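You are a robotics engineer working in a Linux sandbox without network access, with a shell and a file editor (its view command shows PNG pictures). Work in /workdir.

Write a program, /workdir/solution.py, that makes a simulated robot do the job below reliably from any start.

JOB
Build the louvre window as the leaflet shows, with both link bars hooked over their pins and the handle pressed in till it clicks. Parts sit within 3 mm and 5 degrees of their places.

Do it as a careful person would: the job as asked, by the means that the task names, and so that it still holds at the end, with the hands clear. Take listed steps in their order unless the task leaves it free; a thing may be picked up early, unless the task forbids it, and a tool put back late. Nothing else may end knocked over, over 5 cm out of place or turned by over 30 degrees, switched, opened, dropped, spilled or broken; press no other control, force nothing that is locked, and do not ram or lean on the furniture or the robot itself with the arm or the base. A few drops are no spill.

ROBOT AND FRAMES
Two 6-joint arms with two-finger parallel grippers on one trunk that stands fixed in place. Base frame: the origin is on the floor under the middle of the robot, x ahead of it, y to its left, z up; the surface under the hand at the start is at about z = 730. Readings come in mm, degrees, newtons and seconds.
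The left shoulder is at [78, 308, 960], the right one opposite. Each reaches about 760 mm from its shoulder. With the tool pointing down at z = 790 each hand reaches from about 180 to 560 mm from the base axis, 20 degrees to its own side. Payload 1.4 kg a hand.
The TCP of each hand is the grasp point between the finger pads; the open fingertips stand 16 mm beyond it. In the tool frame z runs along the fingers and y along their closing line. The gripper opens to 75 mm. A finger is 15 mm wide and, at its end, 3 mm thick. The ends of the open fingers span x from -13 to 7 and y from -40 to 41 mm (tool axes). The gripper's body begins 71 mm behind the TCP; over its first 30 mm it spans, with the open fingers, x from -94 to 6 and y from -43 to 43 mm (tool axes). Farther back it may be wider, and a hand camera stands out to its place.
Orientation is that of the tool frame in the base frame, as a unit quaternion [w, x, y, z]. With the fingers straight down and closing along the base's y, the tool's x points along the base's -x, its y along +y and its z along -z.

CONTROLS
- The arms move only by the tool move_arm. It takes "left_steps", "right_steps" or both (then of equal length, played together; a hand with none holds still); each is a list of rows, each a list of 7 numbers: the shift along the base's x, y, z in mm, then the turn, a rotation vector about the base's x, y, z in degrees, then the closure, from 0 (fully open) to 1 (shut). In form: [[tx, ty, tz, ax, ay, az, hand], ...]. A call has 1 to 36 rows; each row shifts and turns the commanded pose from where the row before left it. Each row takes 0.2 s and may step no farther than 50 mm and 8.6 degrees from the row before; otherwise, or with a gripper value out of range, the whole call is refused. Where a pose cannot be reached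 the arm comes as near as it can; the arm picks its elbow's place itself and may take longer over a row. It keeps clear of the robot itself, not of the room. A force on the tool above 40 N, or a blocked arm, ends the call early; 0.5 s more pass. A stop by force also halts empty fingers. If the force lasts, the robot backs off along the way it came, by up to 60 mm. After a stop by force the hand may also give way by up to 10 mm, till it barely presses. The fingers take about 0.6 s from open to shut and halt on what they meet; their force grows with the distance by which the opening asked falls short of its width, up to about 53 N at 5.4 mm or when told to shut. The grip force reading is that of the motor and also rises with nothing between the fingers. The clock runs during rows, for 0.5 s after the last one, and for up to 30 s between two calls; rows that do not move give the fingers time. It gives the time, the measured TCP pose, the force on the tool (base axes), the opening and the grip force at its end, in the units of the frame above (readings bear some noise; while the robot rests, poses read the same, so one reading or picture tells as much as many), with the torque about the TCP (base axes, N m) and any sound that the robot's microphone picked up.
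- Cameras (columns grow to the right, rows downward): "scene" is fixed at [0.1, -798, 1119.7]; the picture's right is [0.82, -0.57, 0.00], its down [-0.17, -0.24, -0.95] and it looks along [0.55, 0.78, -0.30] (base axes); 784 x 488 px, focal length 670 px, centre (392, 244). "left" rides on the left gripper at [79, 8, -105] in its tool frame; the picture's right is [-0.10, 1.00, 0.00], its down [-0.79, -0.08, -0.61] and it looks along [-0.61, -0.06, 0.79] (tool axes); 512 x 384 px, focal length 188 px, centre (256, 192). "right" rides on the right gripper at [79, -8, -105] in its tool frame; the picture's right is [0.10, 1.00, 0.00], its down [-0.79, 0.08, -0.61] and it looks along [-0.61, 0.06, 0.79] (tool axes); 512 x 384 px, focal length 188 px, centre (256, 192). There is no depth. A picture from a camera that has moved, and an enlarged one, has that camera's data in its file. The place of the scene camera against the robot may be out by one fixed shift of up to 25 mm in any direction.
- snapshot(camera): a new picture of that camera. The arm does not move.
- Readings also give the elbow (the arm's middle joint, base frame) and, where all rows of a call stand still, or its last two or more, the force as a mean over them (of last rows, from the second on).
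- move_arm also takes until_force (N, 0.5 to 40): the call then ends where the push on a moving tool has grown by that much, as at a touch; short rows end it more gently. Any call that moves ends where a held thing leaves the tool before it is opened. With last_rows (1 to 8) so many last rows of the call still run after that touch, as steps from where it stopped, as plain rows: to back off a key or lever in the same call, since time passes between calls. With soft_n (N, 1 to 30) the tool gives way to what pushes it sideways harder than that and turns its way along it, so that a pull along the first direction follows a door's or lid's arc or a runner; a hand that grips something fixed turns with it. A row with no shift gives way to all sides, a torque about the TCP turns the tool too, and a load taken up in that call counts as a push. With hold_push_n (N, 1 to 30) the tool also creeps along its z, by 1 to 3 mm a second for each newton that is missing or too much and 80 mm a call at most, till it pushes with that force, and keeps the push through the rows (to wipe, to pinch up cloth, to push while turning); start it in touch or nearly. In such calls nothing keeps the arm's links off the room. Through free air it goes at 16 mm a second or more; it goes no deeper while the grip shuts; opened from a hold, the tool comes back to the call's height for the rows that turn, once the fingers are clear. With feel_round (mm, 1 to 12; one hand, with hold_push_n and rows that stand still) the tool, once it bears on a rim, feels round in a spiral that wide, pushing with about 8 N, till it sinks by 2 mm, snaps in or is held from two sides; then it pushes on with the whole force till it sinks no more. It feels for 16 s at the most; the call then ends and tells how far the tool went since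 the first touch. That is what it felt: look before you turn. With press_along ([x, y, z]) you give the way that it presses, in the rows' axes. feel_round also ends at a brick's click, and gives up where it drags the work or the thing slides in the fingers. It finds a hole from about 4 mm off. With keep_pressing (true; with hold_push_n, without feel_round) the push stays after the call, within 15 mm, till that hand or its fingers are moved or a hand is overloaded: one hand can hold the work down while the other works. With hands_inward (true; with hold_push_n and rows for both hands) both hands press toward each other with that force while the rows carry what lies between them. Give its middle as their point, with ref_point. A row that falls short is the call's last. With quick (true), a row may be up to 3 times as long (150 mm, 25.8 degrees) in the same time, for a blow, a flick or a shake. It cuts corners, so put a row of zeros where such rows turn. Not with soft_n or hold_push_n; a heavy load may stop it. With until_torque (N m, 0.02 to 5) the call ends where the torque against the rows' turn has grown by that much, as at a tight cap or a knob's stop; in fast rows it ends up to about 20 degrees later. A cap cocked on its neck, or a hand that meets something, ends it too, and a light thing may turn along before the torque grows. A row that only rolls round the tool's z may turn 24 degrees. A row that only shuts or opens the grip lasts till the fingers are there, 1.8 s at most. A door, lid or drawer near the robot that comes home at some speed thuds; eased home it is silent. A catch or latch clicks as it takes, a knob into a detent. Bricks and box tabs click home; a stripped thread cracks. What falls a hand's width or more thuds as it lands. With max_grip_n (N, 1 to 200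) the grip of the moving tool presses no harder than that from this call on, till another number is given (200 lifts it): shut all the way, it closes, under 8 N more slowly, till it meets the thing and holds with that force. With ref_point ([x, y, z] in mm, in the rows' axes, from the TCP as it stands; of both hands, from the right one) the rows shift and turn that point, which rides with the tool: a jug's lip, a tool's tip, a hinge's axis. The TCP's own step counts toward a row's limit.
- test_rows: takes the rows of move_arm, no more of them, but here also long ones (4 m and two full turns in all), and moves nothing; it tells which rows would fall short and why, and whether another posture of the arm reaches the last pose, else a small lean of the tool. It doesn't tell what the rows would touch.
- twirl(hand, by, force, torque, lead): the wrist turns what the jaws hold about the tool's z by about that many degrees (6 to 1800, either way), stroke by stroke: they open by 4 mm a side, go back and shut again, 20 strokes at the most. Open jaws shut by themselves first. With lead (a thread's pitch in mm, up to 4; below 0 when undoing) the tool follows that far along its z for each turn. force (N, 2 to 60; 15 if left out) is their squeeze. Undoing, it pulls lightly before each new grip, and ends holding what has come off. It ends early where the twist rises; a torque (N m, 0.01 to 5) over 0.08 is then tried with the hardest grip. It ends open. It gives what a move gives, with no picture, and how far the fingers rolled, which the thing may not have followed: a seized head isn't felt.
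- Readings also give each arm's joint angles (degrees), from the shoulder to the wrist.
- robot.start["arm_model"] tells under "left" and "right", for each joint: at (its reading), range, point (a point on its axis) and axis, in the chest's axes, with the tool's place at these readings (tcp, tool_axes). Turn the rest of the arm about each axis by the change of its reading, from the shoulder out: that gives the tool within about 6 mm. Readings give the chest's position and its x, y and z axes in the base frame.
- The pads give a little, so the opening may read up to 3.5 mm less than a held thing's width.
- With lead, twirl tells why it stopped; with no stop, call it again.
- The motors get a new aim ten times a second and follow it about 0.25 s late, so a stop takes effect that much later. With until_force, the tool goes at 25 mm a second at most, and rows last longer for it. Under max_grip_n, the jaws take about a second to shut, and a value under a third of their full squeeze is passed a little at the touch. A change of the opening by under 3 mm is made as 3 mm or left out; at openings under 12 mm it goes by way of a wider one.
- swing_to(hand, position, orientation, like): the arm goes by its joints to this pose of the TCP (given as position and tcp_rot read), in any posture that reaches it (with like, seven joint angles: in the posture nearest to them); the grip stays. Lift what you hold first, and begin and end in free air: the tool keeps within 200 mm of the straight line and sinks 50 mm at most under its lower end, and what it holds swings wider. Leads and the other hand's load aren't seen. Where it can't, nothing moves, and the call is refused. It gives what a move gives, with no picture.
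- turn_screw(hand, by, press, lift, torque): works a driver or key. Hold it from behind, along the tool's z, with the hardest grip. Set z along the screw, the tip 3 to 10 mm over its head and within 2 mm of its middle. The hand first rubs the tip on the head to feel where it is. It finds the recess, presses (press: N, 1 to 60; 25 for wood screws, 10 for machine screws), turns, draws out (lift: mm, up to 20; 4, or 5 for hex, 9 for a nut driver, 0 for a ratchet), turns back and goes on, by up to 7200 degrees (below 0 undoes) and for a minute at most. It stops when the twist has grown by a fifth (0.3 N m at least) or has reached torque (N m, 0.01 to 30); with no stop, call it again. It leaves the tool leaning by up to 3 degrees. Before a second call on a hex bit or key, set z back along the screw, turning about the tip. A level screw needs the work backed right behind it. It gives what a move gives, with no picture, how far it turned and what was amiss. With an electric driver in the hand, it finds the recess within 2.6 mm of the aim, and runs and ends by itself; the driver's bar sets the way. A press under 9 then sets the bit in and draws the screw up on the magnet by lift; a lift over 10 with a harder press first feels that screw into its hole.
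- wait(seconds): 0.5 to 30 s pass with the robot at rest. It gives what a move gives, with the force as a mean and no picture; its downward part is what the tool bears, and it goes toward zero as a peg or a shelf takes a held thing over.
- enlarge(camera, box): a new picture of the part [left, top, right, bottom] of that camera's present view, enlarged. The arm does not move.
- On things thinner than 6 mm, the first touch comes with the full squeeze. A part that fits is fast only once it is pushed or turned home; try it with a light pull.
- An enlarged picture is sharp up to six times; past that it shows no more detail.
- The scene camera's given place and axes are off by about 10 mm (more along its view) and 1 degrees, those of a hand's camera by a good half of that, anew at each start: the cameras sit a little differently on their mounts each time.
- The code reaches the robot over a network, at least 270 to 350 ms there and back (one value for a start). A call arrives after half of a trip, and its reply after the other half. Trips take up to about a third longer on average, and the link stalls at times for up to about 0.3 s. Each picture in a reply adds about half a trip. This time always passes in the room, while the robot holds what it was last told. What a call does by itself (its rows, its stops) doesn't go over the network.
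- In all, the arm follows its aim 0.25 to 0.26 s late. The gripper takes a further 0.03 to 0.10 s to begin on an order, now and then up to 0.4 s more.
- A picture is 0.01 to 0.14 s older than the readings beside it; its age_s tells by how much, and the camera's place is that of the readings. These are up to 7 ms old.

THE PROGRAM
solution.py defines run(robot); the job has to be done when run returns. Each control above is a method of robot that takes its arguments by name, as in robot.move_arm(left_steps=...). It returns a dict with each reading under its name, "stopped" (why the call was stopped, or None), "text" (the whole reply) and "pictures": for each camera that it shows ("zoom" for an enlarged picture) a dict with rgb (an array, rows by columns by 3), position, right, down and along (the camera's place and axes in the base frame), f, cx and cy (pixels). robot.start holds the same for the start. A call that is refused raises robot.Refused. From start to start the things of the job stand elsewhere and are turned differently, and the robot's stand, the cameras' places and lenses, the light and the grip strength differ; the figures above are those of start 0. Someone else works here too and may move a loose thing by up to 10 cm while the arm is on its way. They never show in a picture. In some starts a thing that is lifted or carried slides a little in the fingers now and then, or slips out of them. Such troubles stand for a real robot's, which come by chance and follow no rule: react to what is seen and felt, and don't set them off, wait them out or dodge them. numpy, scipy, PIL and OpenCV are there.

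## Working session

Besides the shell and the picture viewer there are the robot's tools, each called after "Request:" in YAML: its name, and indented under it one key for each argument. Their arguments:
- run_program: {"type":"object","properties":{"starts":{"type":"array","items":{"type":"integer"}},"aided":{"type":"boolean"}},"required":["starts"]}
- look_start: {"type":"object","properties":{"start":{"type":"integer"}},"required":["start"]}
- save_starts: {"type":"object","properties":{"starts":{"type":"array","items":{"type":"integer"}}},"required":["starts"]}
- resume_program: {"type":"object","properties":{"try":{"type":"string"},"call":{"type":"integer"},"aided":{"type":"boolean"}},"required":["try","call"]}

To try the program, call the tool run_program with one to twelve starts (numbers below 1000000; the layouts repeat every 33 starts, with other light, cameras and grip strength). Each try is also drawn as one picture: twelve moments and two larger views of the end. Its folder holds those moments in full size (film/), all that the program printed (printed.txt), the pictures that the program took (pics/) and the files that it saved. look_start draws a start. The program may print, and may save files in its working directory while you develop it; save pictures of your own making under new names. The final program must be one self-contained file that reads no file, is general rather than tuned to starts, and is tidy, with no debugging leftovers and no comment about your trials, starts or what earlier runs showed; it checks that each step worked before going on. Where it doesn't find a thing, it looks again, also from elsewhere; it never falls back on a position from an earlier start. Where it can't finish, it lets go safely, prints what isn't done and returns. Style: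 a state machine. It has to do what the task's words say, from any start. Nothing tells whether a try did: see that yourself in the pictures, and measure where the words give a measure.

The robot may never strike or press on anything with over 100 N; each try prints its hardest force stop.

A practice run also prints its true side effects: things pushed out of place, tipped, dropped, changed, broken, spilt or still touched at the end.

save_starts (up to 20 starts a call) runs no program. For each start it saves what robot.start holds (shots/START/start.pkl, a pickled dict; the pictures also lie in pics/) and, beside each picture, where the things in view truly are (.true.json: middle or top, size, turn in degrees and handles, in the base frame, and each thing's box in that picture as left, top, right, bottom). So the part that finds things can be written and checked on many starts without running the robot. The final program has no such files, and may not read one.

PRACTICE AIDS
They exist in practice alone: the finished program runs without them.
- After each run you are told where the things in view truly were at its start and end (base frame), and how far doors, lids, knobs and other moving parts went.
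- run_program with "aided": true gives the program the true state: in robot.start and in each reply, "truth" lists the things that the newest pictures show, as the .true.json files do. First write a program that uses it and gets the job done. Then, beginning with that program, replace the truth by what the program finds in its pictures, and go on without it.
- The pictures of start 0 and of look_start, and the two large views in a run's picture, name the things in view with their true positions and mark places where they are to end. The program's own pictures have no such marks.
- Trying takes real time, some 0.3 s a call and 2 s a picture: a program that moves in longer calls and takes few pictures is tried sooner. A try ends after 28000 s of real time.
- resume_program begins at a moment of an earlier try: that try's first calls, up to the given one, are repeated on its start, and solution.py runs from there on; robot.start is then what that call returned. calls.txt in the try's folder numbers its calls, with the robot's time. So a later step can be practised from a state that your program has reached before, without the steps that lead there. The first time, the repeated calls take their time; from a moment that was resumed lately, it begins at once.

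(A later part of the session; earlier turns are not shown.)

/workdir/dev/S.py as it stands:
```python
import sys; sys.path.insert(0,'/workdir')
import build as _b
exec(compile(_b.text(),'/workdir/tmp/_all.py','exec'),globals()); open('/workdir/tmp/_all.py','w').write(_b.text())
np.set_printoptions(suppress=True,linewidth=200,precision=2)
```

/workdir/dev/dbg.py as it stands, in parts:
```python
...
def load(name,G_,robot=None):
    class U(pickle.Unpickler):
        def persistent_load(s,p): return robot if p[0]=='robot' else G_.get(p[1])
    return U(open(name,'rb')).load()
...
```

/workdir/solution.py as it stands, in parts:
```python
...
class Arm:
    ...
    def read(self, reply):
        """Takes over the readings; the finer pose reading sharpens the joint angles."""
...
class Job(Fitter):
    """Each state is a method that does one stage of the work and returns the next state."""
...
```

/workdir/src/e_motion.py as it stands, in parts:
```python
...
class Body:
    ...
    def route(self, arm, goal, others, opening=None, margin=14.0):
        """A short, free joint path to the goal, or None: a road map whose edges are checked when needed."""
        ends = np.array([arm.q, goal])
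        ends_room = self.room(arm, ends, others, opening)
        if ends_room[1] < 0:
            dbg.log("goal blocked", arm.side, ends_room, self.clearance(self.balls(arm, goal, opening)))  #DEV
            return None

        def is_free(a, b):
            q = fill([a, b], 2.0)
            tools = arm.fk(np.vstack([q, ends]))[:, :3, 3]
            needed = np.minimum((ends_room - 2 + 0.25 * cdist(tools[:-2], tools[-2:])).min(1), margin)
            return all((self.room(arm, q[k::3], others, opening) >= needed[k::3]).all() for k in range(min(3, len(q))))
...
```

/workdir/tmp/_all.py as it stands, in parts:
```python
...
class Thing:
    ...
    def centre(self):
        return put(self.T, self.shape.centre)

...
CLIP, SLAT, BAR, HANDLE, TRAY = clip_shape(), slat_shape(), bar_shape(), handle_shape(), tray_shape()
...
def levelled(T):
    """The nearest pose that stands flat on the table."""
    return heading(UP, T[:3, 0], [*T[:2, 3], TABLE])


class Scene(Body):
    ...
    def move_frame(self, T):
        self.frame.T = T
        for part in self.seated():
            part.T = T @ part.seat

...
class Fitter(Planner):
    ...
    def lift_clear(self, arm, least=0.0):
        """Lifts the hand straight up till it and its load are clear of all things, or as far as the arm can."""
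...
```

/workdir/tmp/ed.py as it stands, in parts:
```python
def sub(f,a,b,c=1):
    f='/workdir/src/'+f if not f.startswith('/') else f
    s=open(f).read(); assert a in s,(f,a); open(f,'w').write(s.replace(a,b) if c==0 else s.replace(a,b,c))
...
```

```bash
cd /workdir; cat src/h_skills.py src/i_machine.py; cat dev/dbg.py build.py
```

```text
# ---------------------------------------------------------------- handling parts

ON_TABLE = np.array([3, 3, 2.5, 2.5, 2.5, 3])
IN_HAND = np.array([4, 0.7, 4, 0.8, 5, 0.8])
IN_SEAT = np.array([1.5, 1.5, 3, 2, 2, 2])
HOVER = 5.0
PECKS = ((0, 0), (0, 1.5), (0, -1.5), (1.3, 0), (-1.3, 0))


def squared(grip, shape):
    """A part's pose in the hand once the pads have turned it flat and brought it to the middle."""
    axis = grip[:3, np.abs(grip[1, :3]).argmax()]
    spin = Rotation.align_vectors([[0, np.sign(axis[1]), 0]], [axis])[0].as_rotvec(degrees=True)
    grip = nudge(grip, [0, 0, 0, *spin], np.array([0, 0, 9.0]))
    return shift(0, -put(grip, shape.centre)[1], 0) @ grip


class Fitter(Planner):
    """Picks parts up, passes them from hand to hand, and seats them."""

    def reach(self, arm, tool):
        """Takes the hand to a pose in free air; the other arm steps aside if it is in the way."""
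        other, q = self.other(arm), self.line(arm, tool, tool)[0]
        if between(self.balls(arm, fill([arm.q, q], 12)), self.balls(other)).min() < 60:
            self.travel({other: REST, arm: q})
        else:
            self.travel({arm: q})

    def back_off(self, arm, distance=BACK_OFF):
        """Draws the hand back along its fingers, as far as the arm can."""
        tools = arm.tool @ shift(0, 0, -np.linspace(0, distance, 9))
        self.glide(arm, tools[np.isfinite(arm.ik(tools, margin=-1.5)[:, 0]).cumprod().sum() - 1], speed=20)

    def lift_clear(self, arm, least=0.0):
        """Lifts the hand straight up till it and its load are clear of all things, or as far as the arm can."""
        heights = np.arange(least, 130, 10)
        q = arm.ik(shift(0, 0, heights) @ arm.tool, margin=-1)
        q = q[:np.isfinite(q[:, 0]).cumprod().sum()]
        height = heights[np.minimum(self.clearance(self.balls(arm, q)), 12).argmax()] if len(q) else 0
        if height:
            self.glide(arm, shift(0, 0, height) @ arm.tool, speed=12)

    def release(self, arm, spare=12.0):
        """Opens the hand by so much on each side."""
        arm.held = None
        self.set_fingers(arm, arm.opening + 2 * spare)

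    def make_out(self, views, part, twins, doubt, axes=np.eye(3)):
        """Sets a part's pose by the views, if need be turned to a twin's; returns how well they bear it out."""
        start, trials = part.T, []
        for k, twin in enumerate([np.eye(4), *twins]):
            part.T = start @ twin
            outlines = refit(views, part, doubt, self.random, axes, self.solids())
            share, length = support(outlines)
            trials.append((share * min(length / 100, 1) - 0.04 * bool(k), part.T, outlines))
            if trials[0][0] > 0.8:
                break
        share, part.T, outlines = max(trials, key=lambda trial: trial[0])
        dbg.fit("part %s" % np.round([100 * t[0] for t in trials]), outlines, part, start, self.frame if len(views) > 1 else None)  #DEV
        return share

    def close_in(self, arm, part, grasp, width):
        """Takes the open hand in to the grasp and shuts it."""
        goal, opening = part.T @ grasp, FULL_OPENING * (1 - arm.closure)
        self.settle(arm, goal @ shift(0, 0, -20), goal[:3, 2], within=1.8)
        self.glide(arm, goal, speed=8, trust=0)
        short = -put(inv(goal), arm.tool[:3, 3])[2]
        if short < 6:
            self.set_fingers(arm, 0)
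        dbg.log("closed", arm.side, "short %.1f" % short, "width", arm.opening, width, gap(arm.tool, goal))  #DEV
        if short >= 6 or not max(width - 4.5, SHUT) < arm.opening < width + 3:
            self.set_fingers(arm, opening)
            self.back_off(arm)
            raise Setback("the fingers did not close on the part as they should")
        arm.held, arm.width, arm.grip = part, width, squared(inv(arm.tool) @ part.T, part.shape)

    def pick(self, kind, pick):
        """Picks a loose part up, after a last look from just in front of it; tells whether it lay as planned."""
        arm, part, planned = pick.arm, pick.part, pick.part.T
        part.failures += 1
        arm.closure = 1 - pick.opening / FULL_OPENING
        self.reach(arm, part.T @ pick.grasp @ shift(0, 0, -BACK_OFF))
        part.merit = self.make_out([self.look(arm, part.corners)], part, kind.twins, ON_TABLE)
        if part.merit < SURE:
            part.T, part.merit = planned, 0.0
            raise Setback(f"the {kind.name} is not where it was")
        if norm(gap(part.T @ pick.grasp, planned @ pick.grasp)) > 14:
            return False
        part.merit = 0.0
        self.close_in(arm, part, pick.grasp, pick.width)
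        self.things.remove(part)
        part.failures = 0
        self.lift_clear(arm, kind.lift)
        return True

    def drag(self, drag):
        """Drags a part over the table under the shut fingertips."""
        arm, part = drag.arm, drag.part
        part.failures += 1
        arm.closure = 1.0
        self.reach(arm, shift(0, 0, 35) @ drag.tool)
        self.settle(arm, shift(0, 0, 6) @ drag.tool, -UP, within=2.0)
        self.glide(arm, drag.tool, speed=4, trust=0)
        part.T, part.merit = pose(p=drag.way / 2) @ part.T, 0.0
        self.bear_down(arm, pose(p=drag.way) @ drag.tool, 4.0, put(arm.tool, FINGERTIP * UP))
        self.lift_clear(arm, 30)

    def lay_down(self, arm):
        """Lays the held part on a free part of the table."""
        part, tool = arm.held, self.plan_lay_down(arm)
        self.reach(arm, shift(0, 0, 45) @ tool)
        self.glide(arm, tool, speed=8, trust=0)
        self.release(arm, 8)
        part.merit = 0.0
        self.things.append(part)
        self.back_off(arm)

    def hand_over(self, giver, step):
        """Passes the held part to the other hand."""
        taker, part = self.other(giver), giver.held
        grasp, width, giving, taking = self.plan_handover(giver, step)
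        taker.closure = 1 - (width + 28) / FULL_OPENING
        self.travel({giver: giving, taker: taking})
        view, felt = self.look(taker, part.corners), part.T
        doubt = np.array([3, 3, 3, 2.5, 2.5, 2.5]) * (1 + part.failures / 2)
        seen = self.make_out([view], part, (), doubt) > SURE
        self.close_in(taker, Thing(part.shape, part.T if seen else felt), grasp, width)
        taker.held = part
        self.release(giver)
        self.back_off(giver)

    # -- seating

    def goal(self, arm, step, x=0.0, y=0.0, z=0.0):
        """The tool's pose that brings the held part to this offset from its seat."""
        return self.frame.T @ step.seat @ shift(x, y, z) @ inv(arm.grip)

    def offset(self, part, step, points):
        """Where these points of a part are, from their places when it is seated."""
        return put(inv(self.frame.T @ step.seat) @ part.T, points) - points

    def height(self, part, step):
        """How far the part's tips are above their places."""
        return self.offset(part, step, step.kind.tips)[:, 2].mean()

    def watch(self, arm, step, q):
        """Joint angles from which the other hand sees the seat from the side, while this arm is at q."""
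        watcher, seat = self.other(arm), self.frame.T @ step.seat
        points = put(seat @ shift(0, 0, step.kind.entry), step.kind.shape.corners)
        side, whim = arm.fk(q)[:3, 1], self.random.normal(0, 70 * arm.held.failures, 3)
        q = self.vantage(watcher, points, (220, 400), lambda ways, _: 450 * (1 - np.abs(ways @ side)) + ways @ whim,
                         self.balls(arm, q, load=False), skip=self.seated())
        return REST if q is None else q

    def frame_views(self, arm, points):
        """Pictures of the points from this hand and the other, set by the frame and the clips in it.

        The frame's pose is then as this arm has to reckon with it.
        """
        views = []
        for each in (arm, self.other(arm)):
            view = self.look(each, points, margin=30)
            things = [self.frame, *(part for part in self.seated() if part.shape is CLIP)]
            outlines = register(view, things, 3 * CAMERA_DOUBT, self.random, self.solids())
            share, length = support(outlines)
            dbg.fit("frame " + each.side, outlines, view, view.T_read)  #DEV
            if share > 0.5 and length > 150:
                views.append(view)
            elif each is arm:
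                self.frame.merit = 0.0
                raise Setback("the frame is not where it was")
        world = arm.camera(arm.motors) @ inv(views[0].T)
        self.move_frame(world @ self.frame.T)
        for view in views:
            view.T = world @ view.T
        return views

    def gauge(self, arm, step, doubt):
        """Measures with both cameras where the frame is for this arm, and how the part sits in its hand."""
        part, kind, axes = arm.held, step.kind, arm.tool[:3, :3]
        views = self.frame_views(arm, np.vstack([part.corners, put(self.frame.T @ step.seat, part.shape.corners)]))
        share = self.make_out(views, part, (), doubt, axes)
        if share < SURE:
            part.T = arm.tool @ arm.grip
            share = self.make_out(views, part, kind.twins, IN_HAND * [2.5, 1.5, 2.5, 1.5, 2.5, 1.5], axes)
        if share < 0.5:
            raise Setback(f"the {kind.name} can't be made out in the hand")
        arm.grip = inv(arm.tool) @ part.T

    def hover(self, arm, step, x=0.0, y=0.0):
        """Brings the part's tips to just above the way in; a clip comes from inside the frame, along the jamb."""
        inward = float(step.kind is CLIPS)
        way = (self.frame.T @ step.seat)[:3, :3] @ unit([0.4 * inward, 0, -1])
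        goal = self.goal(arm, step, x - inward, y, step.kind.entry + HOVER)
        self.settle(arm, goal, way, 0.9, put(arm.grip, step.kind.tips))

    def line_up(self, arm, step):
        """Brings the held part over its seat and measures it there; tells whether it sits in the hand as planned."""
        kind, planned = step.kind, arm.grip
        above = self.goal(arm, step, -4.0 * (kind is CLIPS), 0, kind.rise)
        q = self.line(arm, above, above)[0]
        self.travel({self.other(arm): self.watch(arm, step, q), arm: q})
        self.gauge(arm, step, IN_HAND)
        if norm(gap(arm.grip, planned)[3:]) > 12:
            return False
        for _ in range(3):
            self.hover(arm, step)
            before = self.offset(arm.held, step, kind.tips)
            self.gauge(arm, step, IN_HAND / 2)
            change = self.offset(arm.held, step, kind.tips) - before
            dbg.log("change", change.ravel(), "now", self.offset(arm.held, step, kind.tips).ravel())  #DEV
            if np.abs(change).max() < 3:
                return True
        raise Setback(f"the {kind.name} does not keep still")

    def enter(self, arm, step):
        """Lowers the lined-up part into the way in; where it meets the rim, it tries a little to each side."""
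        kind, part = step.kind, arm.held
        depth = 17 if kind is BARS else 12
        for x, y in PECKS:
            miss = self.offset(part, step, kind.tips) - [x - (kind is CLIPS), y, kind.entry + HOVER]
            if norm(miss * [1, 1, 0.35]).max() > 1:
                self.hover(arm, step, x, y)
            self.glide(arm, *(self.goal(arm, step, x, y, kind.entry + z) for z in (1, -depth)), speed=4, trust=0)
            dbg.log("peck", x, y, self.offset(part, step, kind.tips).ravel(), arm.force)  #DEV
            if self.height(part, step) < kind.entry - depth + 6.5:
                return
            self.glide(arm, self.goal(arm, step, x, y, kind.entry + HOVER + 3), speed=8)
        raise Setback(f"the {kind.name} does not go in")

    def press_home(self, arm, step):
        """Lowers the part all the way and presses on it: the handle till it clicks, the others till they are down."""
        kind, part, clicks = step.kind, arm.held, self.clicks
        self.glide(arm, self.goal(arm, step), speed=9, trust=0)
        for force in (15, 25, FIRM_PRESS, FIRM_PRESS) if kind is HANDLES else (LIGHT_PRESS, 2 * LIGHT_PRESS):
            self.bear_down(arm, self.goal(arm, step), force, put(part.T, kind.tips.mean(0)))
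            dbg.log("pressed", force, self.clicks - clicks, self.offset(part, step, kind.tips).ravel(), arm.force)  #DEV
            if self.clicks > clicks if kind is HANDLES else self.height(part, step) < 3:
                return
        raise Setback(f"the {kind.name} does not go home")

    def check(self, arm, step, part):
        """Looks at a part that was let go in its seat; tells whether it sits there."""
        views = self.frame_views(arm, part.corners)
        part.T = self.frame.T @ step.seat
        part.merit = self.make_out(views, part, (), IN_SEAT)
        miss = self.offset(part, step, part.shape.corners).mean(0)
        dbg.log("seated", step.name, "%.2f" % part.merit, miss)  #DEV
        return part.merit > 0.45 and norm(miss) < 3.5


# ---------------------------------------------------------------- the state machine

PATIENCE = 30
TILES = np.array([(x, y) for x in (330, 620) for y in (-430, -150, 130, 410)], float)


class Job(Fitter):
    """Each state is a method that does one stage of the work and returns the next state."""

    def __init__(self, robot):
        super().__init__(robot)
        self.steps, self.detours = list(STEPS), 0
        self.surveyed, self.plan, self.spots = False, None, []

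    @property
    def step(self):
        return self.steps[0]

    @property
    def holder(self):
        return next((arm for arm in self.arms if arm.held), None)

    def calibrating(self):
        self.locate_frame()
        for arm in self.arms:
            self.sight_fingers(arm)
        return self.surveying

    def surveying(self):
        self.survey()
        self.surveyed = True
        return self.choosing

    def relocating(self):
        self.relocate_frame()
        return self.routing if self.holder else self.choosing

    def choosing(self):
        """Decides how to get hold of a part; one that lies in the seat's way goes first."""
        shape = self.step.kind.shape
        seat = Thing(shape, self.frame.T @ self.step.seat)
        parts = [part for part in self.loose(shape) if seat.clearance(part.balls) < 10] or self.loose(shape)
        self.plan = self.choose(self.step, parts)
        if self.plan and self.plan.part.merit < SURE:
            self.spots.insert(0, (self.plan.part.centre, shape.radius + (40 if self.plan.part.merit else 100)))
        elif self.plan and self.plan.part.failures % 4 < 3:
            return self.picking if isinstance(self.plan, Pick) else self.dragging
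        elif self.plan:
            self.plan.part.failures += 1
        return self.searching

    def searching(self):
        """Looks at the next spot; with none left, at the whole table, tile by tile."""
        shape = self.step.kind.shape
        self.detours += 1
        if not self.spots:
            usual = (400, 300 if shape is SLAT else -300)
            self.spots = [(tile, 170) for tile in TILES[np.argsort(norm(TILES - usual))]]
        self.inspect(shape, *self.spots.pop(0), sum(step.kind.shape is shape for step in self.steps))
        return self.choosing

    def dragging(self):
        self.drag(self.plan)
        return self.choosing

    def picking(self):
        return self.routing if self.pick(self.step.kind, self.plan) else self.choosing

    def routing(self):
        """Decides whether this hand seats the part, passes it on, or lays it down to take it anew."""
        arm, kind = self.holder, self.step.kind
        if arm.held.failures >= 5 and kind in (CLIPS, HANDLES):
            return self.laying_down
        costs = self.placings(arm, self.step, inv(arm.grip)[None], np.array([arm.width]))[0]
        dbg.log("routing", arm.side, costs.min())  #DEV
        if costs.min() > 200 + 100 * arm.held.failures:
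            return self.passing
        arm.grip = arm.grip @ inv(kind.symmetries[costs.argmin()])
        return self.lining_up

    def passing(self):
        self.detours += 1
        self.hand_over(self.holder, self.step)
        return self.routing

    def laying_down(self):
        self.holder.held.failures = 0
        self.lay_down(self.holder)
        return self.choosing

    def lining_up(self):
        if self.line_up(self.holder, self.step):
            return self.inserting
        self.detours += 1
        return self.routing

    def inserting(self):
        arm, part = self.holder, self.holder.held
        self.enter(arm, self.step)
        self.press_home(arm, self.step)
        self.things.append(part)
        self.release(arm, 5)
        self.plan = arm, part
        self.back_off(arm, 35)
        return self.checking

    def checking(self):
        arm, part = self.plan
        if not self.check(arm, self.step, part):
            raise Setback(f"the {self.step.kind.name} does not sit in its place")
        part.seat = self.steps.pop(0).seat
        self.move_frame(levelled(self.frame.T))
        self.detours, self.spots = 0, []
        return self.choosing if self.steps else self.parking

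    def recovering(self):
        """Notes a part that has slipped out, gets the hands clear, and goes on from what is then known."""
        self.detours += 1
        for arm in self.arms:
            if arm.held and arm.opening < SHUT:
                part, arm.held = arm.held, None
                part.T, part.merit = shift(0, 0, TABLE - part.corners[:, 2].min()) @ part.T, 0.0
                self.things.append(part)
            elif arm.held:
                arm.held.failures += 1
            self.lift_clear(arm)
        if not self.surveyed:
            return self.restarting
        if not self.frame.merit:
            return self.relocating
        return self.routing if self.holder else self.choosing

    def restarting(self):
        self.forget()
        return self.calibrating

    def giving_up(self):
        self.detours = 0
        if self.holder:
            self.lay_down(self.holder)
        return self.parking

    def parking(self):
        self.travel({arm: REST for arm in self.arms})
        return None


def run(robot):
    job = Job(robot)
    state = job.calibrating
    job, state = dbg.start(robot, globals())  #DEV
    while state:
        dbg.state(job, state)  #DEV
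        try:
            state = state()
        except Setback as setback:
            dbg.log("SETBACK", setback)  #DEV
            state = None if state in (job.giving_up, job.parking) else job.recovering
        if job.detours > PATIENCE:
            state = job.giving_up
    for step in job.steps:
        print("Not done:", step.name)
import numpy as np, cv2, pickle, sys, os, time
def draw(view,outlines=(),scale=2,gam=0.7,mask=False,text=None):
    im=(255*(view.rgb/255.)**gam).astype('uint8')
    if mask: im[view.blocked<9999]=(im[view.blocked<9999]*.6+[90,0,0]).astype('uint8')
    im=cv2.resize(im,None,fx=scale,fy=scale,interpolation=cv2.INTER_CUBIC)
    for o in outlines:
        if o.view is not view: continue
        good=np.exp(-o.offset**2/(0.8**2+(0.5*o.scale)**2))*np.minimum(2*o.strength,1)>.4 if hasattr(o,'offset') else np.ones(len(o.pixels),bool)
        for p,g in zip((o.pixels+.5)*scale-.5,good): cv2.circle(im,tuple(int(round(a*16)) for a in p),int(8+4*scale),(0,255,0) if g else (255,0,255),-1,cv2.LINE_AA,4)
    if text: cv2.putText(im,text,(4,14),0,.45,(255,255,0),1,cv2.LINE_AA)
    return im
def show(ims,cols,path='/workdir/tmp/s1.png'):
    H=max(i.shape[0] for i in ims);W=max(i.shape[1] for i in ims); S=np.zeros((H*((len(ims)+cols-1)//cols),W*cols,3),'uint8')
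    for k,i in enumerate(ims): S[(k//cols)*H:(k//cols)*H+i.shape[0],(k%cols)*W:(k%cols)*W+i.shape[1]]=i
    cv2.imwrite(path,S[...,::-1])
VIEWS=[]; T0=time.time(); LIVE=False
def begin(robot):
    global LIVE; LIVE=True
    np.set_printoptions(suppress=True,linewidth=220,precision=1)
    sys.stdout=open('out.txt','w',buffering=1)
def log(*a):
    print('[%4d]'%(time.time()-T0),*a)
def seen(view):
    view.n=len(VIEWS); view.T_read=view.T.copy(); view.truth=TRUTH; VIEWS.append(view)
def moved(body,plans,done):
    if LIVE:
        for arm,rows in plans.items():
            g=arm.fk(rows[-1]); log('   move',arm.side,len(rows),'to',g[:3,3],'err',arm.tool[:3,3]-g[:3,3],'dq',arm.q-rows[-1],'F',arm.force,'w',arm.opening,'' if done else 'STOPPED')
def save(name,obj):
    import __main__,types
    class P(pickle.Pickler):
        def persistent_id(s,o):
            if type(o).__name__=='Robot' or type(o).__name__=='Mock': return ('robot',)
            if type(o).__name__=='Kind': return ('g',[k for k,v in G.items() if v is o][0])
            if isinstance(o,type) and o.__name__ in G and G[o.__name__] is o: return ('g',o.__name__)
            if type(o).__name__=='Shape':
                for k,v in G.items():
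                    if v is o: return ('g',k)
            return None
    P(open(name,'wb')).dump(obj)
def load(name,G_,robot=None):
    class U(pickle.Unpickler):
        def persistent_load(s,p): return robot if p[0]=='robot' else G_.get(p[1])
    return U(open(name,'rb')).load()
G={}
CALLS=0; TRUTH=[]; FITS=0
def called(method,reply):
    global CALLS,TRUTH; CALLS+=1
    if reply.get('truth') and reply.get('pictures'): TRUTH=reply['truth']
    t=reply.get('text','')
    for l in t.splitlines():
        if LIVE and any(w in l for w in('click','thud','sound','crack','stopped')): log('   HEARD',CALLS,l[:230])
def start(robot,G_):
    global G,CALLS; G=G_; begin(robot); os.makedirs('st',exist_ok=True); os.makedirs('fit',exist_ok=True)
    if 'scene' not in (robot.start.get('pictures') or {}):
        name=open('/workdir/tmp/resume.txt').read().split()
        job,state,CALLS=load(name[0],G,robot); log('resumed',name,state,CALLS)
        for arm in job.arms: arm.read(robot.start)
        for k,v in dict(detours=0,plan=None,spots=[],surveyed=True,clicks=0).items(): vars(job).setdefault(k,v)
        job.frame.merit=1.
        if len(name)>2: exec(' '.join(name[2:]),G,dict(job=job))
        return job,getattr(job,name[1] if len(name)>1 else state)
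    job=G['Job'](robot); return job,job.calibrating
def state(job,state):
    log('STATE',state.__name__,'call',CALLS,'step',12-len(job.steps))
    w=job.wide_views; job.wide_views=[]; job.calibration.cov=None
    save('st/%03d_%s.pkl'%(CALLS,state.__name__),(job,state.__name__,CALLS)); job.wide_views=w
NAME={'CLIP':'slat clip','SLAT':'glass slat','BAR':'link bar','HANDLE':'louvre handle'}
def fit(tag,outlines,item,before,frame=None):
    global FITS; FITS+=1
    if not LIVE: return
    sh,ln=G['support'](outlines); extra=''; views=list({id(o.view):o.view for o in outlines}.values())
    if item is None:
        for k,v in enumerate(views): cv2.imwrite('fit/%03d_%d.jpg'%(FITS,k),draw(v,outlines,1.5,text='%d %s'%(FITS,tag))[...,::-1])
        return log('FIT',FITS,tag)
    c=G['shift'](*item.shape.centre) if hasattr(item,'shape') else np.eye(4)
    if hasattr(item,'shape'):
        n=[v for k,v in NAME.items() if G[k] is item.shape][0]; T=[t for v in views for t in v.truth if t['name']==n]
        if T:
            t=min(T,key=lambda t:np.linalg.norm(item.centre-t['centre'])); e=item.centre-t['centre']; extra='| err %s'%e
            F=[t for v in views for t in v.truth if t['name']=='louvre frame']
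            if frame and F:
                Ft=G['shift'](*F[0]['centre'][:2],730)@G['turn']('z',F[0]['yaw'])
                extra='| in frame %s true %s tilt %s yaw %s'%(G['put'](G['inv'](frame.T),item.centre),G['put'](G['inv'](Ft),np.array(t['centre'],float)),t['tilt'],(t['yaw']-F[0]['yaw']+180)%360-180)
    log('FIT',FITS,tag,'%.2f %d'%(sh,ln),G['gap'](item.T@c,before@c),extra)
    for k,v in enumerate(views): cv2.imwrite('fit/%03d_%d.jpg'%(FITS,k),draw(v,outlines,1.5,text='%d %s %s'%(FITS,tag,v.arm.side))[...,::-1])
    for v in views: v.masks={}
    save('fit/%03d.pkl'%FITS,(tag,views,item,before,frame))
"""python build.py [final] [extra.py]: concatenates src/*.py into solution.py (dev lines end with #DEV)."""
import sys,glob
def text(final=False,extra=()):
    s=''.join(open(f).read() for f in sorted(glob.glob('/workdir/src/[a-z]_*.py')))
    if final: s=''.join(l for l in s.splitlines(True) if not l.rstrip().endswith('#DEV'))
    else: s='import sys; sys.path.insert(0,"/workdir/dev"); import dbg\n'+s
    return s.rstrip()+'\n'+''.join('\n\n'+open(f).read() for f in extra)
if __name__=='__main__':
    open('/workdir/solution.py','w').write(text('final' in sys.argv,[a for a in sys.argv[1:] if a.endswith('.py')]))
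```

```bash
cd /workdir; cat tmp/ed.py; cat tmp/mockrun.py; ls runs; ls runs/019_start36/st | tail -12; tail -5 runs/019_start36/calls.txt | cut -c1-200
```

```text
def sub(f,a,b,c=1):
    f='/workdir/src/'+f if not f.startswith('/') else f
    s=open(f).read(); assert a in s,(f,a); open(f,'w').write(s.replace(a,b) if c==0 else s.replace(a,b,c))
def cut(f,a,b,new):
    """replaces from the start of a up to the start of b"""
    f='/workdir/src/'+f; s=open(f).read(); i=s.index(a); j=s.index(b,i+1) if b else len(s); open(f,'w').write(s[:i]+new+s[j:])
import sys,time,os; sys.path.insert(0,'dev')
from S import *; import S as SS, world
dbg.G=vars(SS)
class V:
    def __init__(s,arm): s.arm=arm; s.T=arm.camera(arm.motors); s.T_read=s.T
SS.refit=lambda *a,**k:[]; SS.register=SS.refit; SS.support=lambda *a:(1,1000)
q=dbg.log; dbg.log=lambda *a:q(*a) if a[0] in('goal blocked','no route','drags') else None
for k in map(int,sys.argv[1:]):
    S=world.build(vars(SS),k,'Job'); S.surveyed=True; S.frame.merit=1; S.look=lambda arm,*a,**k:V(arm)
    n=len(S.loose(CLIP)); S.steps=S.steps[6-n:] if n<6 else S.steps
    ci=S.close_in; ph=S.press_home; dr=S.drag
    def close_in(arm,part,grasp,width):
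        sf=S.set_fingers
        def f(a,o): S.robot.least[a.side]=width; sf(a,o)
        S.set_fingers=f; ci(arm,part,grasp,width); S.set_fingers=sf
    def drag(d): T=d.part.T; S.robot.least[d.arm.side]=0; dr(d); d.part.T=pose(p=d.way)@T; d.part.merit=1
    S.close_in=close_in; S.drag=drag; S.inspect=lambda *a:0; S.press_home=lambda arm,step:S.glide(arm,S.goal(arm,step))
    for a in S.arms: a.friction=lambda q:np.zeros(6); a.yielding=lambda q,f,p:0*q
    state=S.choosing; t0=time.time(); seq=''
    while state and S.detours<9:
        seq+=state.__name__[:2]+' '
        try: state=state()
        except Setback as e: print('  setback',12-len(S.steps),state.__name__,e); S.detours+=1; state=S.recovering
    print(k,'OK' if not S.steps else 'FAIL',n,seq.replace('ro ','').replace('ch pi ','').replace('li in ch ','| '),'calls',S.robot.n,'sim %d'%S.robot.t,'cpu %d'%(time.time()-t0),flush=True)
002_start1
004_start9
005_start0
006_start9
007_start17
007_start19
007_start22
007_start9
008_start0
008_start7
009_start19
010_start19
011_start19
012_start19
013_start19
014_start22
014_start32
014_start4
014_start7
015_start36
015_start37
015_start38
015_start39
016_start36
016_start37
017_start37
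018_start40
018_start41
018_start42
018_start43
018_start44
018_start45
018_start46
018_start47
019_start36
019_start57
020_start36
020_start57
391_routing.pkl
391_seating.pkl
401_recovering.pkl
401_routing.pkl
401_seating.pkl
403_recovering.pkl
403_routing.pkl
403_seating.pkl
405_recovering.pkl
405_routing.pkl
405_seating.pkl
407_recovering.pkl
403 796.8 s enlarge
404 799.3 s move_arm
405 799.6 s enlarge
406 802.7 s move_arm
407 803.0 s enlarge
```

```bash
cd /workdir; python - <<'E'
import sys; sys.path.insert(0,'tmp')
from ed import *
sub('e_motion.py',"if ends_room[1] < 0:","if ends_room[1] < -2:")
sub('i_machine.py',"""        self.move_frame(levelled(self.frame.T))
        self.detours, self.spots = 0, []
""","""        self.move_frame(levelled(self.frame.T))
        self.detours, self.spots = 0, []
        self.lift_clear(arm)
""")
E
python build.py; ls runs/019_start36/st | grep -n "37[0-9]"; echo "/workdir/runs/019_start36/st/375_picking.pkl choosing" > tmp/resume.txt; python - <<'E'
import sys; sys.path.insert(0,'/workdir/dev')
from S import *; import S as SS
job,state,c=dbg.load('/workdir/runs/019_start36/st/375_picking.pkl',vars(SS))
print(state,c,[s.name for s in job.steps], vars(job).keys())
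for t in job.things: print(t.shape is CLIP, t.shape is BAR, t.centre.round(), getattr(t,'seat',None) is not None, vars(t).keys())
E
```

```text
49:375_picking.pkl
picking 375 ['a link bar', 'a link bar', 'the handle'] dict_keys(['robot', 'left', 'right', 'arms', 'calibration', 'things', 'random', 'heard', 'frame', 'tray', 'unknown', 'wide_views', 'steps', 'setbacks'])
False False [  10.    0. 1030.] False dict_keys(['shape', 'T', 'merit', 'failures', 'seat'])
False False [525.   0. 930.] False dict_keys(['shape', 'T', 'merit', 'failures', 'seat'])
False False [405. 115. 761.] False dict_keys(['shape', 'T', 'merit', 'failures', 'seat'])
False False [ 747. -627.  863.] False dict_keys(['shape', 'T', 'merit', 'failures', 'seat', 'score'])
False False [721. 114. 863.] False dict_keys(['shape', 'T', 'merit', 'failures', 'seat', 'score'])
False False [462. 292. 750.] False dict_keys(['shape', 'T', 'merit', 'failures', 'seat'])
False False [462. 402. 750.] False dict_keys(['shape', 'T', 'merit', 'failures', 'seat'])
False False [462. 348. 750.] False dict_keys(['shape', 'T', 'merit', 'failures', 'seat'])
False False [ 464. -158.  741.] False dict_keys(['shape', 'T', 'merit', 'failures', 'seat', 'score'])
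False False [ 554. -156.  777.] False dict_keys(['shape', 'T', 'merit', 'failures', 'seat', 'score'])
False True [ 459. -288.  749.] False dict_keys(['shape', 'T', 'merit', 'failures', 'seat', 'score'])
False True [ 459. -249.  750.] False dict_keys(['shape', 'T', 'merit', 'failures', 'seat', 'score'])
False False [ 459. -288.  737.] False dict_keys(['shape', 'T', 'merit', 'failures', 'seat'])
False False [ 459. -248.  737.] False dict_keys(['shape', 'T', 'merit', 'failures', 'seat'])
True False [ 639. -220.  738.] False dict_keys(['shape', 'T', 'merit', 'failures', 'seat', 'score'])
True False [488. 226. 779.] True dict_keys(['shape', 'T', 'merit', 'failures', 'seat', 'score'])
True False [400. 222. 779.] True dict_keys(['shape', 'T', 'merit', 'failures', 'seat', 'score'])
True False [312. 217. 779.] True dict_keys(['shape', 'T', 'merit', 'failures', 'seat', 'score'])
True False [499.  13. 779.] True dict_keys(['shape', 'T', 'merit', 'failures', 'seat', 'score'])
True False [411.   9. 779.] True dict_keys(['shape', 'T', 'merit', 'failures', 'seat', 'score'])
False False [493. 120. 787.] True dict_keys(['shape', 'T', 'merit', 'failures', 'seat', 'score'])
False False [405. 115. 787.] True dict_keys(['shape', 'T', 'merit', 'failures', 'seat', 'score'])
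False False [317. 111. 787.] True dict_keys(['shape', 'T', 'merit', 'failures', 'seat', 'score'])
```

```bash
cd /workdir; echo "/workdir/runs/019_start36/st/375_picking.pkl choosing job.steps=STEPS[9:]" > tmp/resume.txt
```

```text
(no output)
```

Request:
resume_program:
  try: "019_start36"
  call: 375
  aided: true

```text
start 36: the program crashed; ended at 736 s after 0 calls; force stops 0; side effects: none; picture: runs/021_start36/film.png
truly, at the start (base frame, mm): louvre frame middle [418.0, 104.0, 761.0], turned -83.0 degrees; glass slat middle [462.0, 400.0, 786.0], turned 0.0 degrees; glass slat middle [462.0, 345.0, 786.0], turned 0.0 degrees; glass slat middle [462.0, 290.0, 786.0], turned 0.0 degrees; slat clip middle [550.0, -324.0, 738.0], turned 72.0 degrees; slat clip middle [484.0, -403.0, 738.0], turned 160.0 degrees; slat clip middle [543.0, -180.0, 752.0], turned -154.0 degrees; slat clip middle [278.0, -128.0, 738.0], turned -48.0 degrees; slat clip middle [640.0, -220.0, 738.0], turned -151.0 degrees; slat clip middle [559.0, -234.0, 761.0], turned 175.0 degrees; link bar middle [462.0, -247.0, 748.0], turned -90.0 degrees; link bar middle [462.0, -287.0, 748.0], turned -90.0 degrees; louvre handle middle [557.0, -156.0, 776.0], turned 90.0 degrees; blue mailer left front ear middle [275.0, -513.0, 731.0], turned to -0.0 degrees (shut 90.0, open 0.0); blue mailer left wall top middle [357.0, -475.0, 731.0], turned to 0.0 degrees (shut 90.0, open 0.0); blue mailer left inner wall middle [357.0, -445.0, 731.0], turned to 0.0 degrees (shut 90.0, open 0.0)
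truly, at the end (base frame, mm): louvre frame middle [406.0, 113.0, 761.0], turned -87.0 degrees; glass slat middle [317.0, 108.0, 784.0], turned -88.0 degrees; glass slat middle [405.0, 113.0, 789.0], turned -87.0 degrees; glass slat middle [493.0, 118.0, 789.0], turned -87.0 degrees; slat clip middle [411.0, 7.0, 780.0], turned -87.0 degrees; slat clip middle [400.0, 220.0, 780.0], turned 93.0 degrees; slat clip middle [313.0, 215.0, 780.0], turned 93.0 degrees; slat clip middle [488.0, 224.0, 780.0], turned 93.0 degrees; slat clip middle [640.0, -220.0, 738.0], turned -151.0 degrees; slat clip middle [499.0, 11.0, 780.0], turned -87.0 degrees; link bar middle [462.0, -247.0, 748.0], turned -90.0 degrees; link bar middle [462.0, -287.0, 748.0], turned -90.0 degrees; louvre handle middle [557.0, -156.0, 776.0], turned 90.0 degrees; louvre leaflet middle [714.0, 111.0, 863.0], turned -87.0 degrees; pillow slip middle [300.0, 93.0, 1458.0], its own corners [[312.0, -79.0, 1316.0], [316.0, 246.0, 1314.0], [284.0, 262.0, 1317.0], [289.0, -58.0, 1315.0]], 8% lying open
truly, parts that move: blue mailer left front ear turns from 90 (shut) to 0 (open) degrees: -0 at the start, -0 to -0 on the way, -0 at the end; blue mailer left wall top turns from 90 (shut) to 0 (open) degrees: 0 at the start, 0 to 0 on the way, 0 at the end; blue mailer left inner wall turns from 90 (shut) to 0 (open) degrees: 0 at the start, 0 to 0 on the way, 0 at the end; blue mailer left outer wall turns from 90 (shut) to 0 (open) degrees: -0 at the start, -0 to -0 on the way, -0 at the end; blue mailer left back ear turns from 90 (shut) to 0 (open) degrees: 0 at the start, 0 to 0 on the way, 0 at the end; blue mailer left lid wing turns from 90 (shut) to 0 (open) degrees: 0 at the start, 0 to 0 on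 the way, 0 at the end
Traceback (most recent call last):
  File "solution.py", line 2255, in run
    job = Job(robot)
  File "solution.py", line 2116, in __init__
    super().__init__(robot)
    ~~~~~~~~~~~~~~~~^^^^^^^
  File "solution.py", line 1337, in __init__
    super().__init__(robot)
    ~~~~~~~~~~~~~~~~^^^^^^^
  File "solution.py", line 1053, in __init__
    self.left, self.right = self.arms = [Arm(side, robot.start) for side in ("left", "right")]
                                         ~~~^^^^^^^^^^^^^^^^^^^
  File "solution.py", line 419, in __init__
    self.lens = start["pictures"][side]
                ~~~~~~~~~~~~~~~~~^^^^^^
KeyError: 'left'
```

```bash
cd /workdir; python - <<'E'
s=open('build.py').read()
s=s.replace("""else: s='import sys; sys.path.insert(0,"/workdir/dev"); import dbg\\n'+s""","""else: s='import sys; sys.path.insert(0,"/workdir/dev"); import dbg\\n'+s.replace("    job = Job(robot)\\n    state = job.calibrating\\n","")""")
open('build.py','w').write(s)
E
python build.py; tail -18 solution.py
```

```text
    def parking(self):
        self.travel({arm: REST for arm in self.arms})
        return None


def run(robot):
    job, state = dbg.start(robot, globals())  #DEV
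    while state:
        dbg.state(job, state)  #DEV
        try:
            state = state()
        except Setback as setback:
            dbg.log("SETBACK", setback)  #DEV
            state = None if state in (job.giving_up, job.parking) else job.recovering
        if job.detours > PATIENCE:
            state = job.giving_up
    for step in job.steps:
        print("Not done:", step.name)
```

Request:
resume_program:
  try: "019_start36"
  call: 375
  aided: true

```text
start 36: the program ran to its end; ended at 1446 s after 291 calls; force stops 0; side effects: none; picture: runs/022_start36/film.png
truly, at the start (base frame, mm): louvre frame middle [418.0, 104.0, 761.0], turned -83.0 degrees; glass slat middle [462.0, 400.0, 786.0], turned 0.0 degrees; glass slat middle [462.0, 345.0, 786.0], turned 0.0 degrees; glass slat middle [462.0, 290.0, 786.0], turned 0.0 degrees; slat clip middle [550.0, -324.0, 738.0], turned 72.0 degrees; slat clip middle [484.0, -403.0, 738.0], turned 160.0 degrees; slat clip middle [543.0, -180.0, 752.0], turned -154.0 degrees; slat clip middle [278.0, -128.0, 738.0], turned -48.0 degrees; slat clip middle [640.0, -220.0, 738.0], turned -151.0 degrees; slat clip middle [559.0, -234.0, 761.0], turned 175.0 degrees; link bar middle [462.0, -247.0, 748.0], turned -90.0 degrees; link bar middle [462.0, -287.0, 748.0], turned -90.0 degrees; louvre handle middle [557.0, -156.0, 776.0], turned 90.0 degrees; blue mailer left front ear middle [275.0, -513.0, 731.0], turned to -0.0 degrees (shut 90.0, open 0.0); blue mailer left wall top middle [357.0, -475.0, 731.0], turned to 0.0 degrees (shut 90.0, open 0.0); blue mailer left inner wall middle [357.0, -445.0, 731.0], turned to 0.0 degrees (shut 90.0, open 0.0)
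truly, at the end (base frame, mm): louvre frame middle [402.0, 113.0, 761.0], turned -87.0 degrees; glass slat middle [315.0, 107.0, 784.0], turned -86.0 degrees; glass slat middle [401.0, 113.0, 789.0], turned -87.0 degrees; glass slat middle [489.0, 117.0, 789.0], turned -87.0 degrees; slat clip middle [407.0, 6.0, 780.0], turned -87.0 degrees; slat clip middle [396.0, 219.0, 780.0], turned 93.0 degrees; slat clip middle [308.0, 215.0, 780.0], turned 93.0 degrees; slat clip middle [640.0, -220.0, 738.0], turned -151.0 degrees; slat clip middle [495.0, 11.0, 780.0], turned -87.0 degrees; link bar middle [395.0, 228.0, 809.0], turned 93.0 degrees; link bar middle [408.0, -3.0, 809.0], turned -87.0 degrees; louvre handle middle [557.0, -156.0, 776.0], turned 90.0 degrees; blue mailer left inner wall middle [357.0, -445.0, 731.0], turned to 0.0 degrees (shut 90.0, open 0.0); blue mailer left wall top middle [357.0, -475.0, 731.0], turned to 0.0 degrees (shut 90.0, open 0.0); blue mailer left front ear middle [275.0, -513.0, 731.0], turned to -0.0 degrees (shut 90.0, open 0.0); blue mailer left outer wall middle [357.0, -506.0, 731.0], turned to -0.0 degrees (shut 90.0, open 0.0)
truly, parts that move: blue mailer left front ear turns from 90 (shut) to 0 (open) degrees: -0 at the start, -0 to -0 on the way, -0 at the end; blue mailer left wall top turns from 90 (shut) to 0 (open) degrees: 0 at the start, 0 to 0 on the way, 0 at the end; blue mailer left inner wall turns from 90 (shut) to 0 (open) degrees: 0 at the start, 0 to 0 on the way, 0 at the end; blue mailer left outer wall turns from 90 (shut) to 0 (open) degrees: -0 at the start, -0 to -0 on the way, -0 at the end; blue mailer left back ear turns from 90 (shut) to 0 (open) degrees: 0 at the start, 0 to 0 on the way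, 0 at the end; blue mailer left lid wing turns from 90 (shut) to 0 (open) degrees: 0 at the start, 0 to 0 on the way, 0 at the end; blue mailer back wall turns from 90 (shut) to 0 (open) degrees: -0 at the start, -0 to -0 on the way, -0 at the end; blue mailer front wall turns from 90 (shut) to 0 (open) degrees: 0 at the start, 0 to 0 on the way, 0 at the end
```

```bash
cd /workdir; grep -v "   move" runs/022_start36/out.txt | sed 's/\[ */[/g; s/  */ /g' | cut -c1-190 | head -150
```

```text
[2] resumed ['/workdir/runs/019_start36/st/375_picking.pkl', 'choosing', 'job.steps=STEPS[9:]'] picking 375
[2] STATE choosing call 375 step 9
[6] picks [('right', array([459., -288., 749.]), 170, 0), ('right', array([459., -249., 750.]), 170, 0)]
[6] STATE picking call 375 step 9
[19] FIT 1 part [77.] 0.77 141 [-0.5 -1.4 -1.6 1.9 1.3 -0.5] | err [-3.3 -3.2 -0. ]
[32] closed right short 0.3 width 3.6 4 [1.8 0.9 1.2 0.2 -0.3 0.1]
[35] STATE routing call 382 step 9
[35] routing right inf
[35] STATE passing call 382 step 9
[63] FIT 2 part [85.] 0.85 145 [0.4 0.9 3.2 0.6 1.1 0.4] | err [-1.5 -1.3 2.8]
[87] closed left short -0.5 width 3.8 4 [0.7 0.3 -1.6 0.2 -0. -0.2]
[94] STATE routing call 392 step 9
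[94] routing left 33.30598980371271
[94] STATE lining_up call 392 step 9
[94] goal blocked right [8.7 -59.9] 30.0
[96] no route left [8.7 9.8] 77 [[40.5 31.1 86.4 48.3 77.1 -60.6]
 [18.6 -9.2 145.2 11.2 102.3 17.8]]
[142] FIT 3 frame left 0.73 565 [1. 1.8 -1.5 0.1 -0.6 -0.3] 
[147] FIT 4 frame right 0.79 1143 [2.4 -1.6 -3.2 0.9 0.2 -0.1] 
[148] FIT 5 part [88.] 0.88 649 [-1.9 -0.4 -1. -0.1 1.3 -0.3] | in frame [-118.2 -1.7 122.5] true [-119.3 -1.8 123. ] tilt 1 yaw -180.0
[175] FIT 6 frame left 0.76 478 [-0.3 -0.7 0.7 0. 0.1 -0.3] 
[180] FIT 7 frame right 0.78 1131 [3.5 -1.7 -2.9 0.8 0.7 0.2] 
[181] FIT 8 part [88.] 0.88 585 [0.2 -0.1 -0.1 0. -0.1 0. ] | in frame [-113. 0.3 102.4] true [-113.2 -0.1 103. ] tilt 0 yaw -180.0
[181] change [-0.2 -1.1 0.3 -0.2 -1.8 0.5] now [0.3 -1.8 23.5 0.3 -2.8 23.3]
[181] STATE inserting call 403 step 9
[197] peck 0 0 [-0.1 0.1 2.4 -0.1 0.1 3.1] [0.1 -1. 1.9]
[206] CUT None ["left hand out of reach, approached as far as the arm can: row 3 (row 3: the arm would meet the robot's body; short by 5.0 mm and 1.0 degrees)"]
[206] SETBACK an arm was stopped on its way
[206] STATE recovering call 407 step 9
[215] STATE routing call 408 step 9
[215] routing left 34.538434403547576
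[215] STATE lining_up call 408 step 9
[232] SETBACK there is no free way for the arms
[232] STATE recovering call 412 step 9
[235] STATE routing call 413 step 9
[235] routing left 34.538434403547576
[235] STATE lining_up call 413 step 9
[243] FIT 9 frame left 0.74 586 [4.7 2. 0.3 -0.2 0.2 0.1] 
[249] FIT 10 frame right 0.80 1093 [6. 0.1 -3.4 0.8 0.4 0.3] 
[249] FIT 11 part [90.] 0.90 662 [0.1 -0.3 0.3 0.2 -0.5 -0.2] | in frame [-121.7 -8.9 115.1] true [-121.6 -8.6 115. ] tilt 4 yaw -180.0
[279] FIT 12 frame left 0.73 455 [-0.1 -0.3 0. 0.1 -0. -0.1] 
[285] FIT 13 frame right 0.79 1047 [0.6 -2.5 -5.3 1. 0.3 0.2] 
[285] FIT 14 part [89.] 0.89 596 [-0.2 0.1 -0.3 0.1 0.1 0.1] | in frame [-115.1 -3.8 100.3] true [-115.4 -4. 101. ] tilt 1 yaw -180.0
[286] change [-0.3 -0.4 -0.1 -0.3 -0.5 -0.2] now [-3.9 0.3 22.3 -3.9 -0.5 20.4]
[286] STATE inserting call 422 step 9
[314] peck 0 0 [1.3 -0.2 5.2 1.3 0.6 7.4] [-4. 1.2 5.3]
[325] CUT None ["left hand out of reach, approached as far as the arm can: row 3 (row 3: the arm would meet the robot's body; short by 7.0 mm and 1.0 degrees)"]
[325] SETBACK an arm was stopped on its way
[325] STATE recovering call 429 step 9
[332] STATE routing call 430 step 9
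[332] routing left 34.103646464991336
[332] STATE lining_up call 430 step 9
[348] SETBACK there is no free way for the arms
[348] STATE recovering call 434 step 9
[351] STATE routing call 435 step 9
[351] routing left 34.103646464991336
[351] STATE lining_up call 435 step 9
[363] FIT 15 frame left 0.75 612 [-0.1 -0.6 0.3 0. 0. 0. ] 
[369] FIT 16 frame right 0.61 563 [0.4 0.2 -0.8 0.2 -0. 0.3] 
[370] FIT 17 part [91.] 0.91 603 [0.5 0.7 2.7 -0. -3.9 0.4] | in frame [-121.5 -12.8 119.2] true [-121.8 -12.6 119. ] tilt 1 yaw -179.0
[401] FIT 18 frame left 0.73 502 [-0.4 0. -0.2 0. -0. -0.1] 
[406] FIT 19 frame right 0.69 610 [-0.7 1.6 -2.6 0.4 -0.2 -0. ] 
[407] FIT 20 part [90.] 0.90 541 [0.3 -0.1 -0.1 -0. -0. -0.1] | in frame [-116.2 -2.8 101.1] true [-116.3 -2.9 101. ] tilt 1 yaw -180.0
[407] change [-0.1 -0.1 -0.3 -0.1 -0.6 -0.2] now [-2.9 0.8 23. -2.9 1. 21.2]
[407] STATE inserting call 444 step 9
[437] peck 0 0 [0.2 0.1 2.9 0.2 -0.5 3. ] [-0.2 -1.8 1.4]
[451] pressed 7.0 0 [-0.8 0.7 -0.2 -0.8 -0.3 -0. ] [3.1 -1.3 -1.9]
[456] STATE checking call 454 step 9
[459] FIT 21 frame left 0.71 704 [0.6 0.8 -0.1 -0.1 -0. 0.3] 
[463] FIT 22 frame right 0.79 585 [1.4 4.4 -0.1 -0.2 0. 0. ] 
[464] FIT 23 part [86.] 0.86 513 [-0.5 0.4 -0.9 0.9 0.1 0.2] | in frame [-115.7 -0.4 78.1] true [-115.2 -1. 79. ] tilt 1 yaw -180.0
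[464] seated a link bar 0.86 [-0.4 0.4 -0.9]
[464] STATE choosing call 456 step 10
[466] picks [('right', array([459., -288., 749.]), 5, 0)]
[466] STATE picking call 456 step 10
[476] FIT 24 part [89.] 0.89 274 [0.3 0. 1.1 1.2 0.6 -0.1] | err [-2.3 -1. 2.4]
[491] closed right short -0.4 width 3.6 4 [1.2 -0.8 -0.7 0.1 0.1 0.2]
[494] STATE routing call 464 step 10
[494] routing right 4.313351207172528
[494] STATE lining_up call 464 step 10
[505] FIT 25 frame right 0.79 888 [-2.1 0.1 0.1 -0. -0.2 0.1] 
[509] FIT 26 frame left 0.73 776 [-1.5 -1.3 -3.3 -0.5 -0.6 -0.1] 
[510] FIT 27 part [85.] 0.85 699 [2.5 0.2 -3.2 -0.3 -1. 0.1] | in frame [115.8 0.6 120.7] true [116.2 0.9 121. ] tilt 1 yaw 0.0
[532] FIT 28 frame right 0.78 716 [-1.1 0.7 -0.5 -0.1 -0.2 0.1] 
[537] FIT 29 frame left 0.71 762 [0.6 -1.5 -3.9 -0.6 -0.6 -0. ] 
[538] FIT 30 part [87.] 0.87 657 [0.2 -0.2 -0.2 -0.1 0.1 -0. ] | in frame [114.3 0.3 103.7] true [115.2 -0. 104. ] tilt 1 yaw 0.0
[538] change [-0.6 0.3 -0.3 -0.6 0.4 -0.2] now [0.3 1.1 24.7 0.3 1. 24.8]
[538] STATE inserting call 473 step 10
[555] peck 0 0 [-1.5 0.4 3.2 -1.5 2.1 3.1] [-0.3 -0.5 1.7]
[568] pressed 7.0 0 [-0.7 0.4 -0.7 -0.7 0.3 -0.7] [-1.5 -1. -2.3]
[573] STATE checking call 481 step 10
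[576] FIT 31 frame right 0.75 703 [1.4 -1.3 -0.4 0.1 0.1 -0.1] 
[580] FIT 32 frame left 0.77 627 [2.5 -4.2 -0.5 0.1 -0.3 -0.1] 
[581] FIT 33 part [89.] 0.89 739 [0.1 -0.6 -0.7 -1.2 -0.2 0. ] | in frame [115.9 0.1 78.3] true [116.2 -0.1 79. ] tilt 1 yaw 0.0
[581] seated a link bar 0.89 [0.1 -0.6 -0.7]
[581] STATE choosing call 483 step 11
[582] picks [('left', array([554., -156., 777.]), 122, 0), ('right', array([554., -156., 777.]), 27, 0)]
[582] STATE picking call 483 step 11
[592] FIT 34 part [25.] 0.92 27 [2.3 -1.1 0.1 -0.7 0.8 0. ] | err [-0.3 -1.4 1.5]
[592] SETBACK the handle is not where it was
[592] STATE recovering call 485 step 11
[592] STATE choosing call 485 step 11
[593] picks [('left', array([554., -156., 777.]), 122, 340), ('right', array([554., -156., 777.]), 28, 340)]
[593] STATE searching call 485 step 11
[619] stray [557.5 -156.4 775.9] 0.99 0.92 78 [0. 0.1 1. ]
[619] FIT 35 strays
[619] STATE choosing call 491 step 11
[619] picks []
[619] drags []
[619] STATE searching call 491 step 11
[645] FIT 36 strays
[645] STATE choosing call 497 step 11
[645] picks []
[645] drags []
[645] STATE searching call 497 step 11
[669] stray [164.9 -57.9 745.1] 0.69 0.88 26 [-0.9 0.1 -0.3]
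[669] stray [276.5 37.9 749. ] 0.66 0.43 21 [0.9 0. 0.4]
[669] FIT 37 strays
[669] STATE choosing call 503 step 11
[669] picks []
[669] drags []
[669] STATE searching call 503 step 11
[696] stray [704. -413.4 788.5] 0.45 0.46 34 [0.3 0.8 -0.4]
[697] FIT 38 strays
[697] STATE choosing call 509 step 11
[697] picks []
[697] drags []
[697] STATE searching call 509 step 11
[725] stray [558. -154.1 774.6] 0.97 0.82 64 [0. -0. 1.]
[725] stray [660.5 -106. 772.5] 0.55 0.48 40 [-0.3 0.4 -0.9]
[725] FIT 39 strays
[725] STATE choosing call 515 step 11
[725] picks []
[725] drags []
[725] STATE searching call 515 step 11
[756] stray [205.1 178.9 783.3] 0.52 0.38 18 [1. -0.1 0.3]
[756] stray [208.4 188. 758.1] 0.48 0.38 28 [0.4 -0.7 -0.5]
[756] FIT 40 strays
[756] STATE choosing call 521 step 11
[756] picks []
[756] drags []
[756] STATE searching call 521 step 11
[782] stray [489.8 234.1 779. ] 0.57 0.66 13 [0.1 -0.1 -1. ]
[782] FIT 41 strays
[782] STATE choosing call 527 step 11
[782] picks []
[782] drags []
[782] STATE searching call 527 step 11
[808] stray [165. 428. 749.3] 0.69 0.71 33 [-0.2 0.9 -0.4]
[808] FIT 42 strays
```

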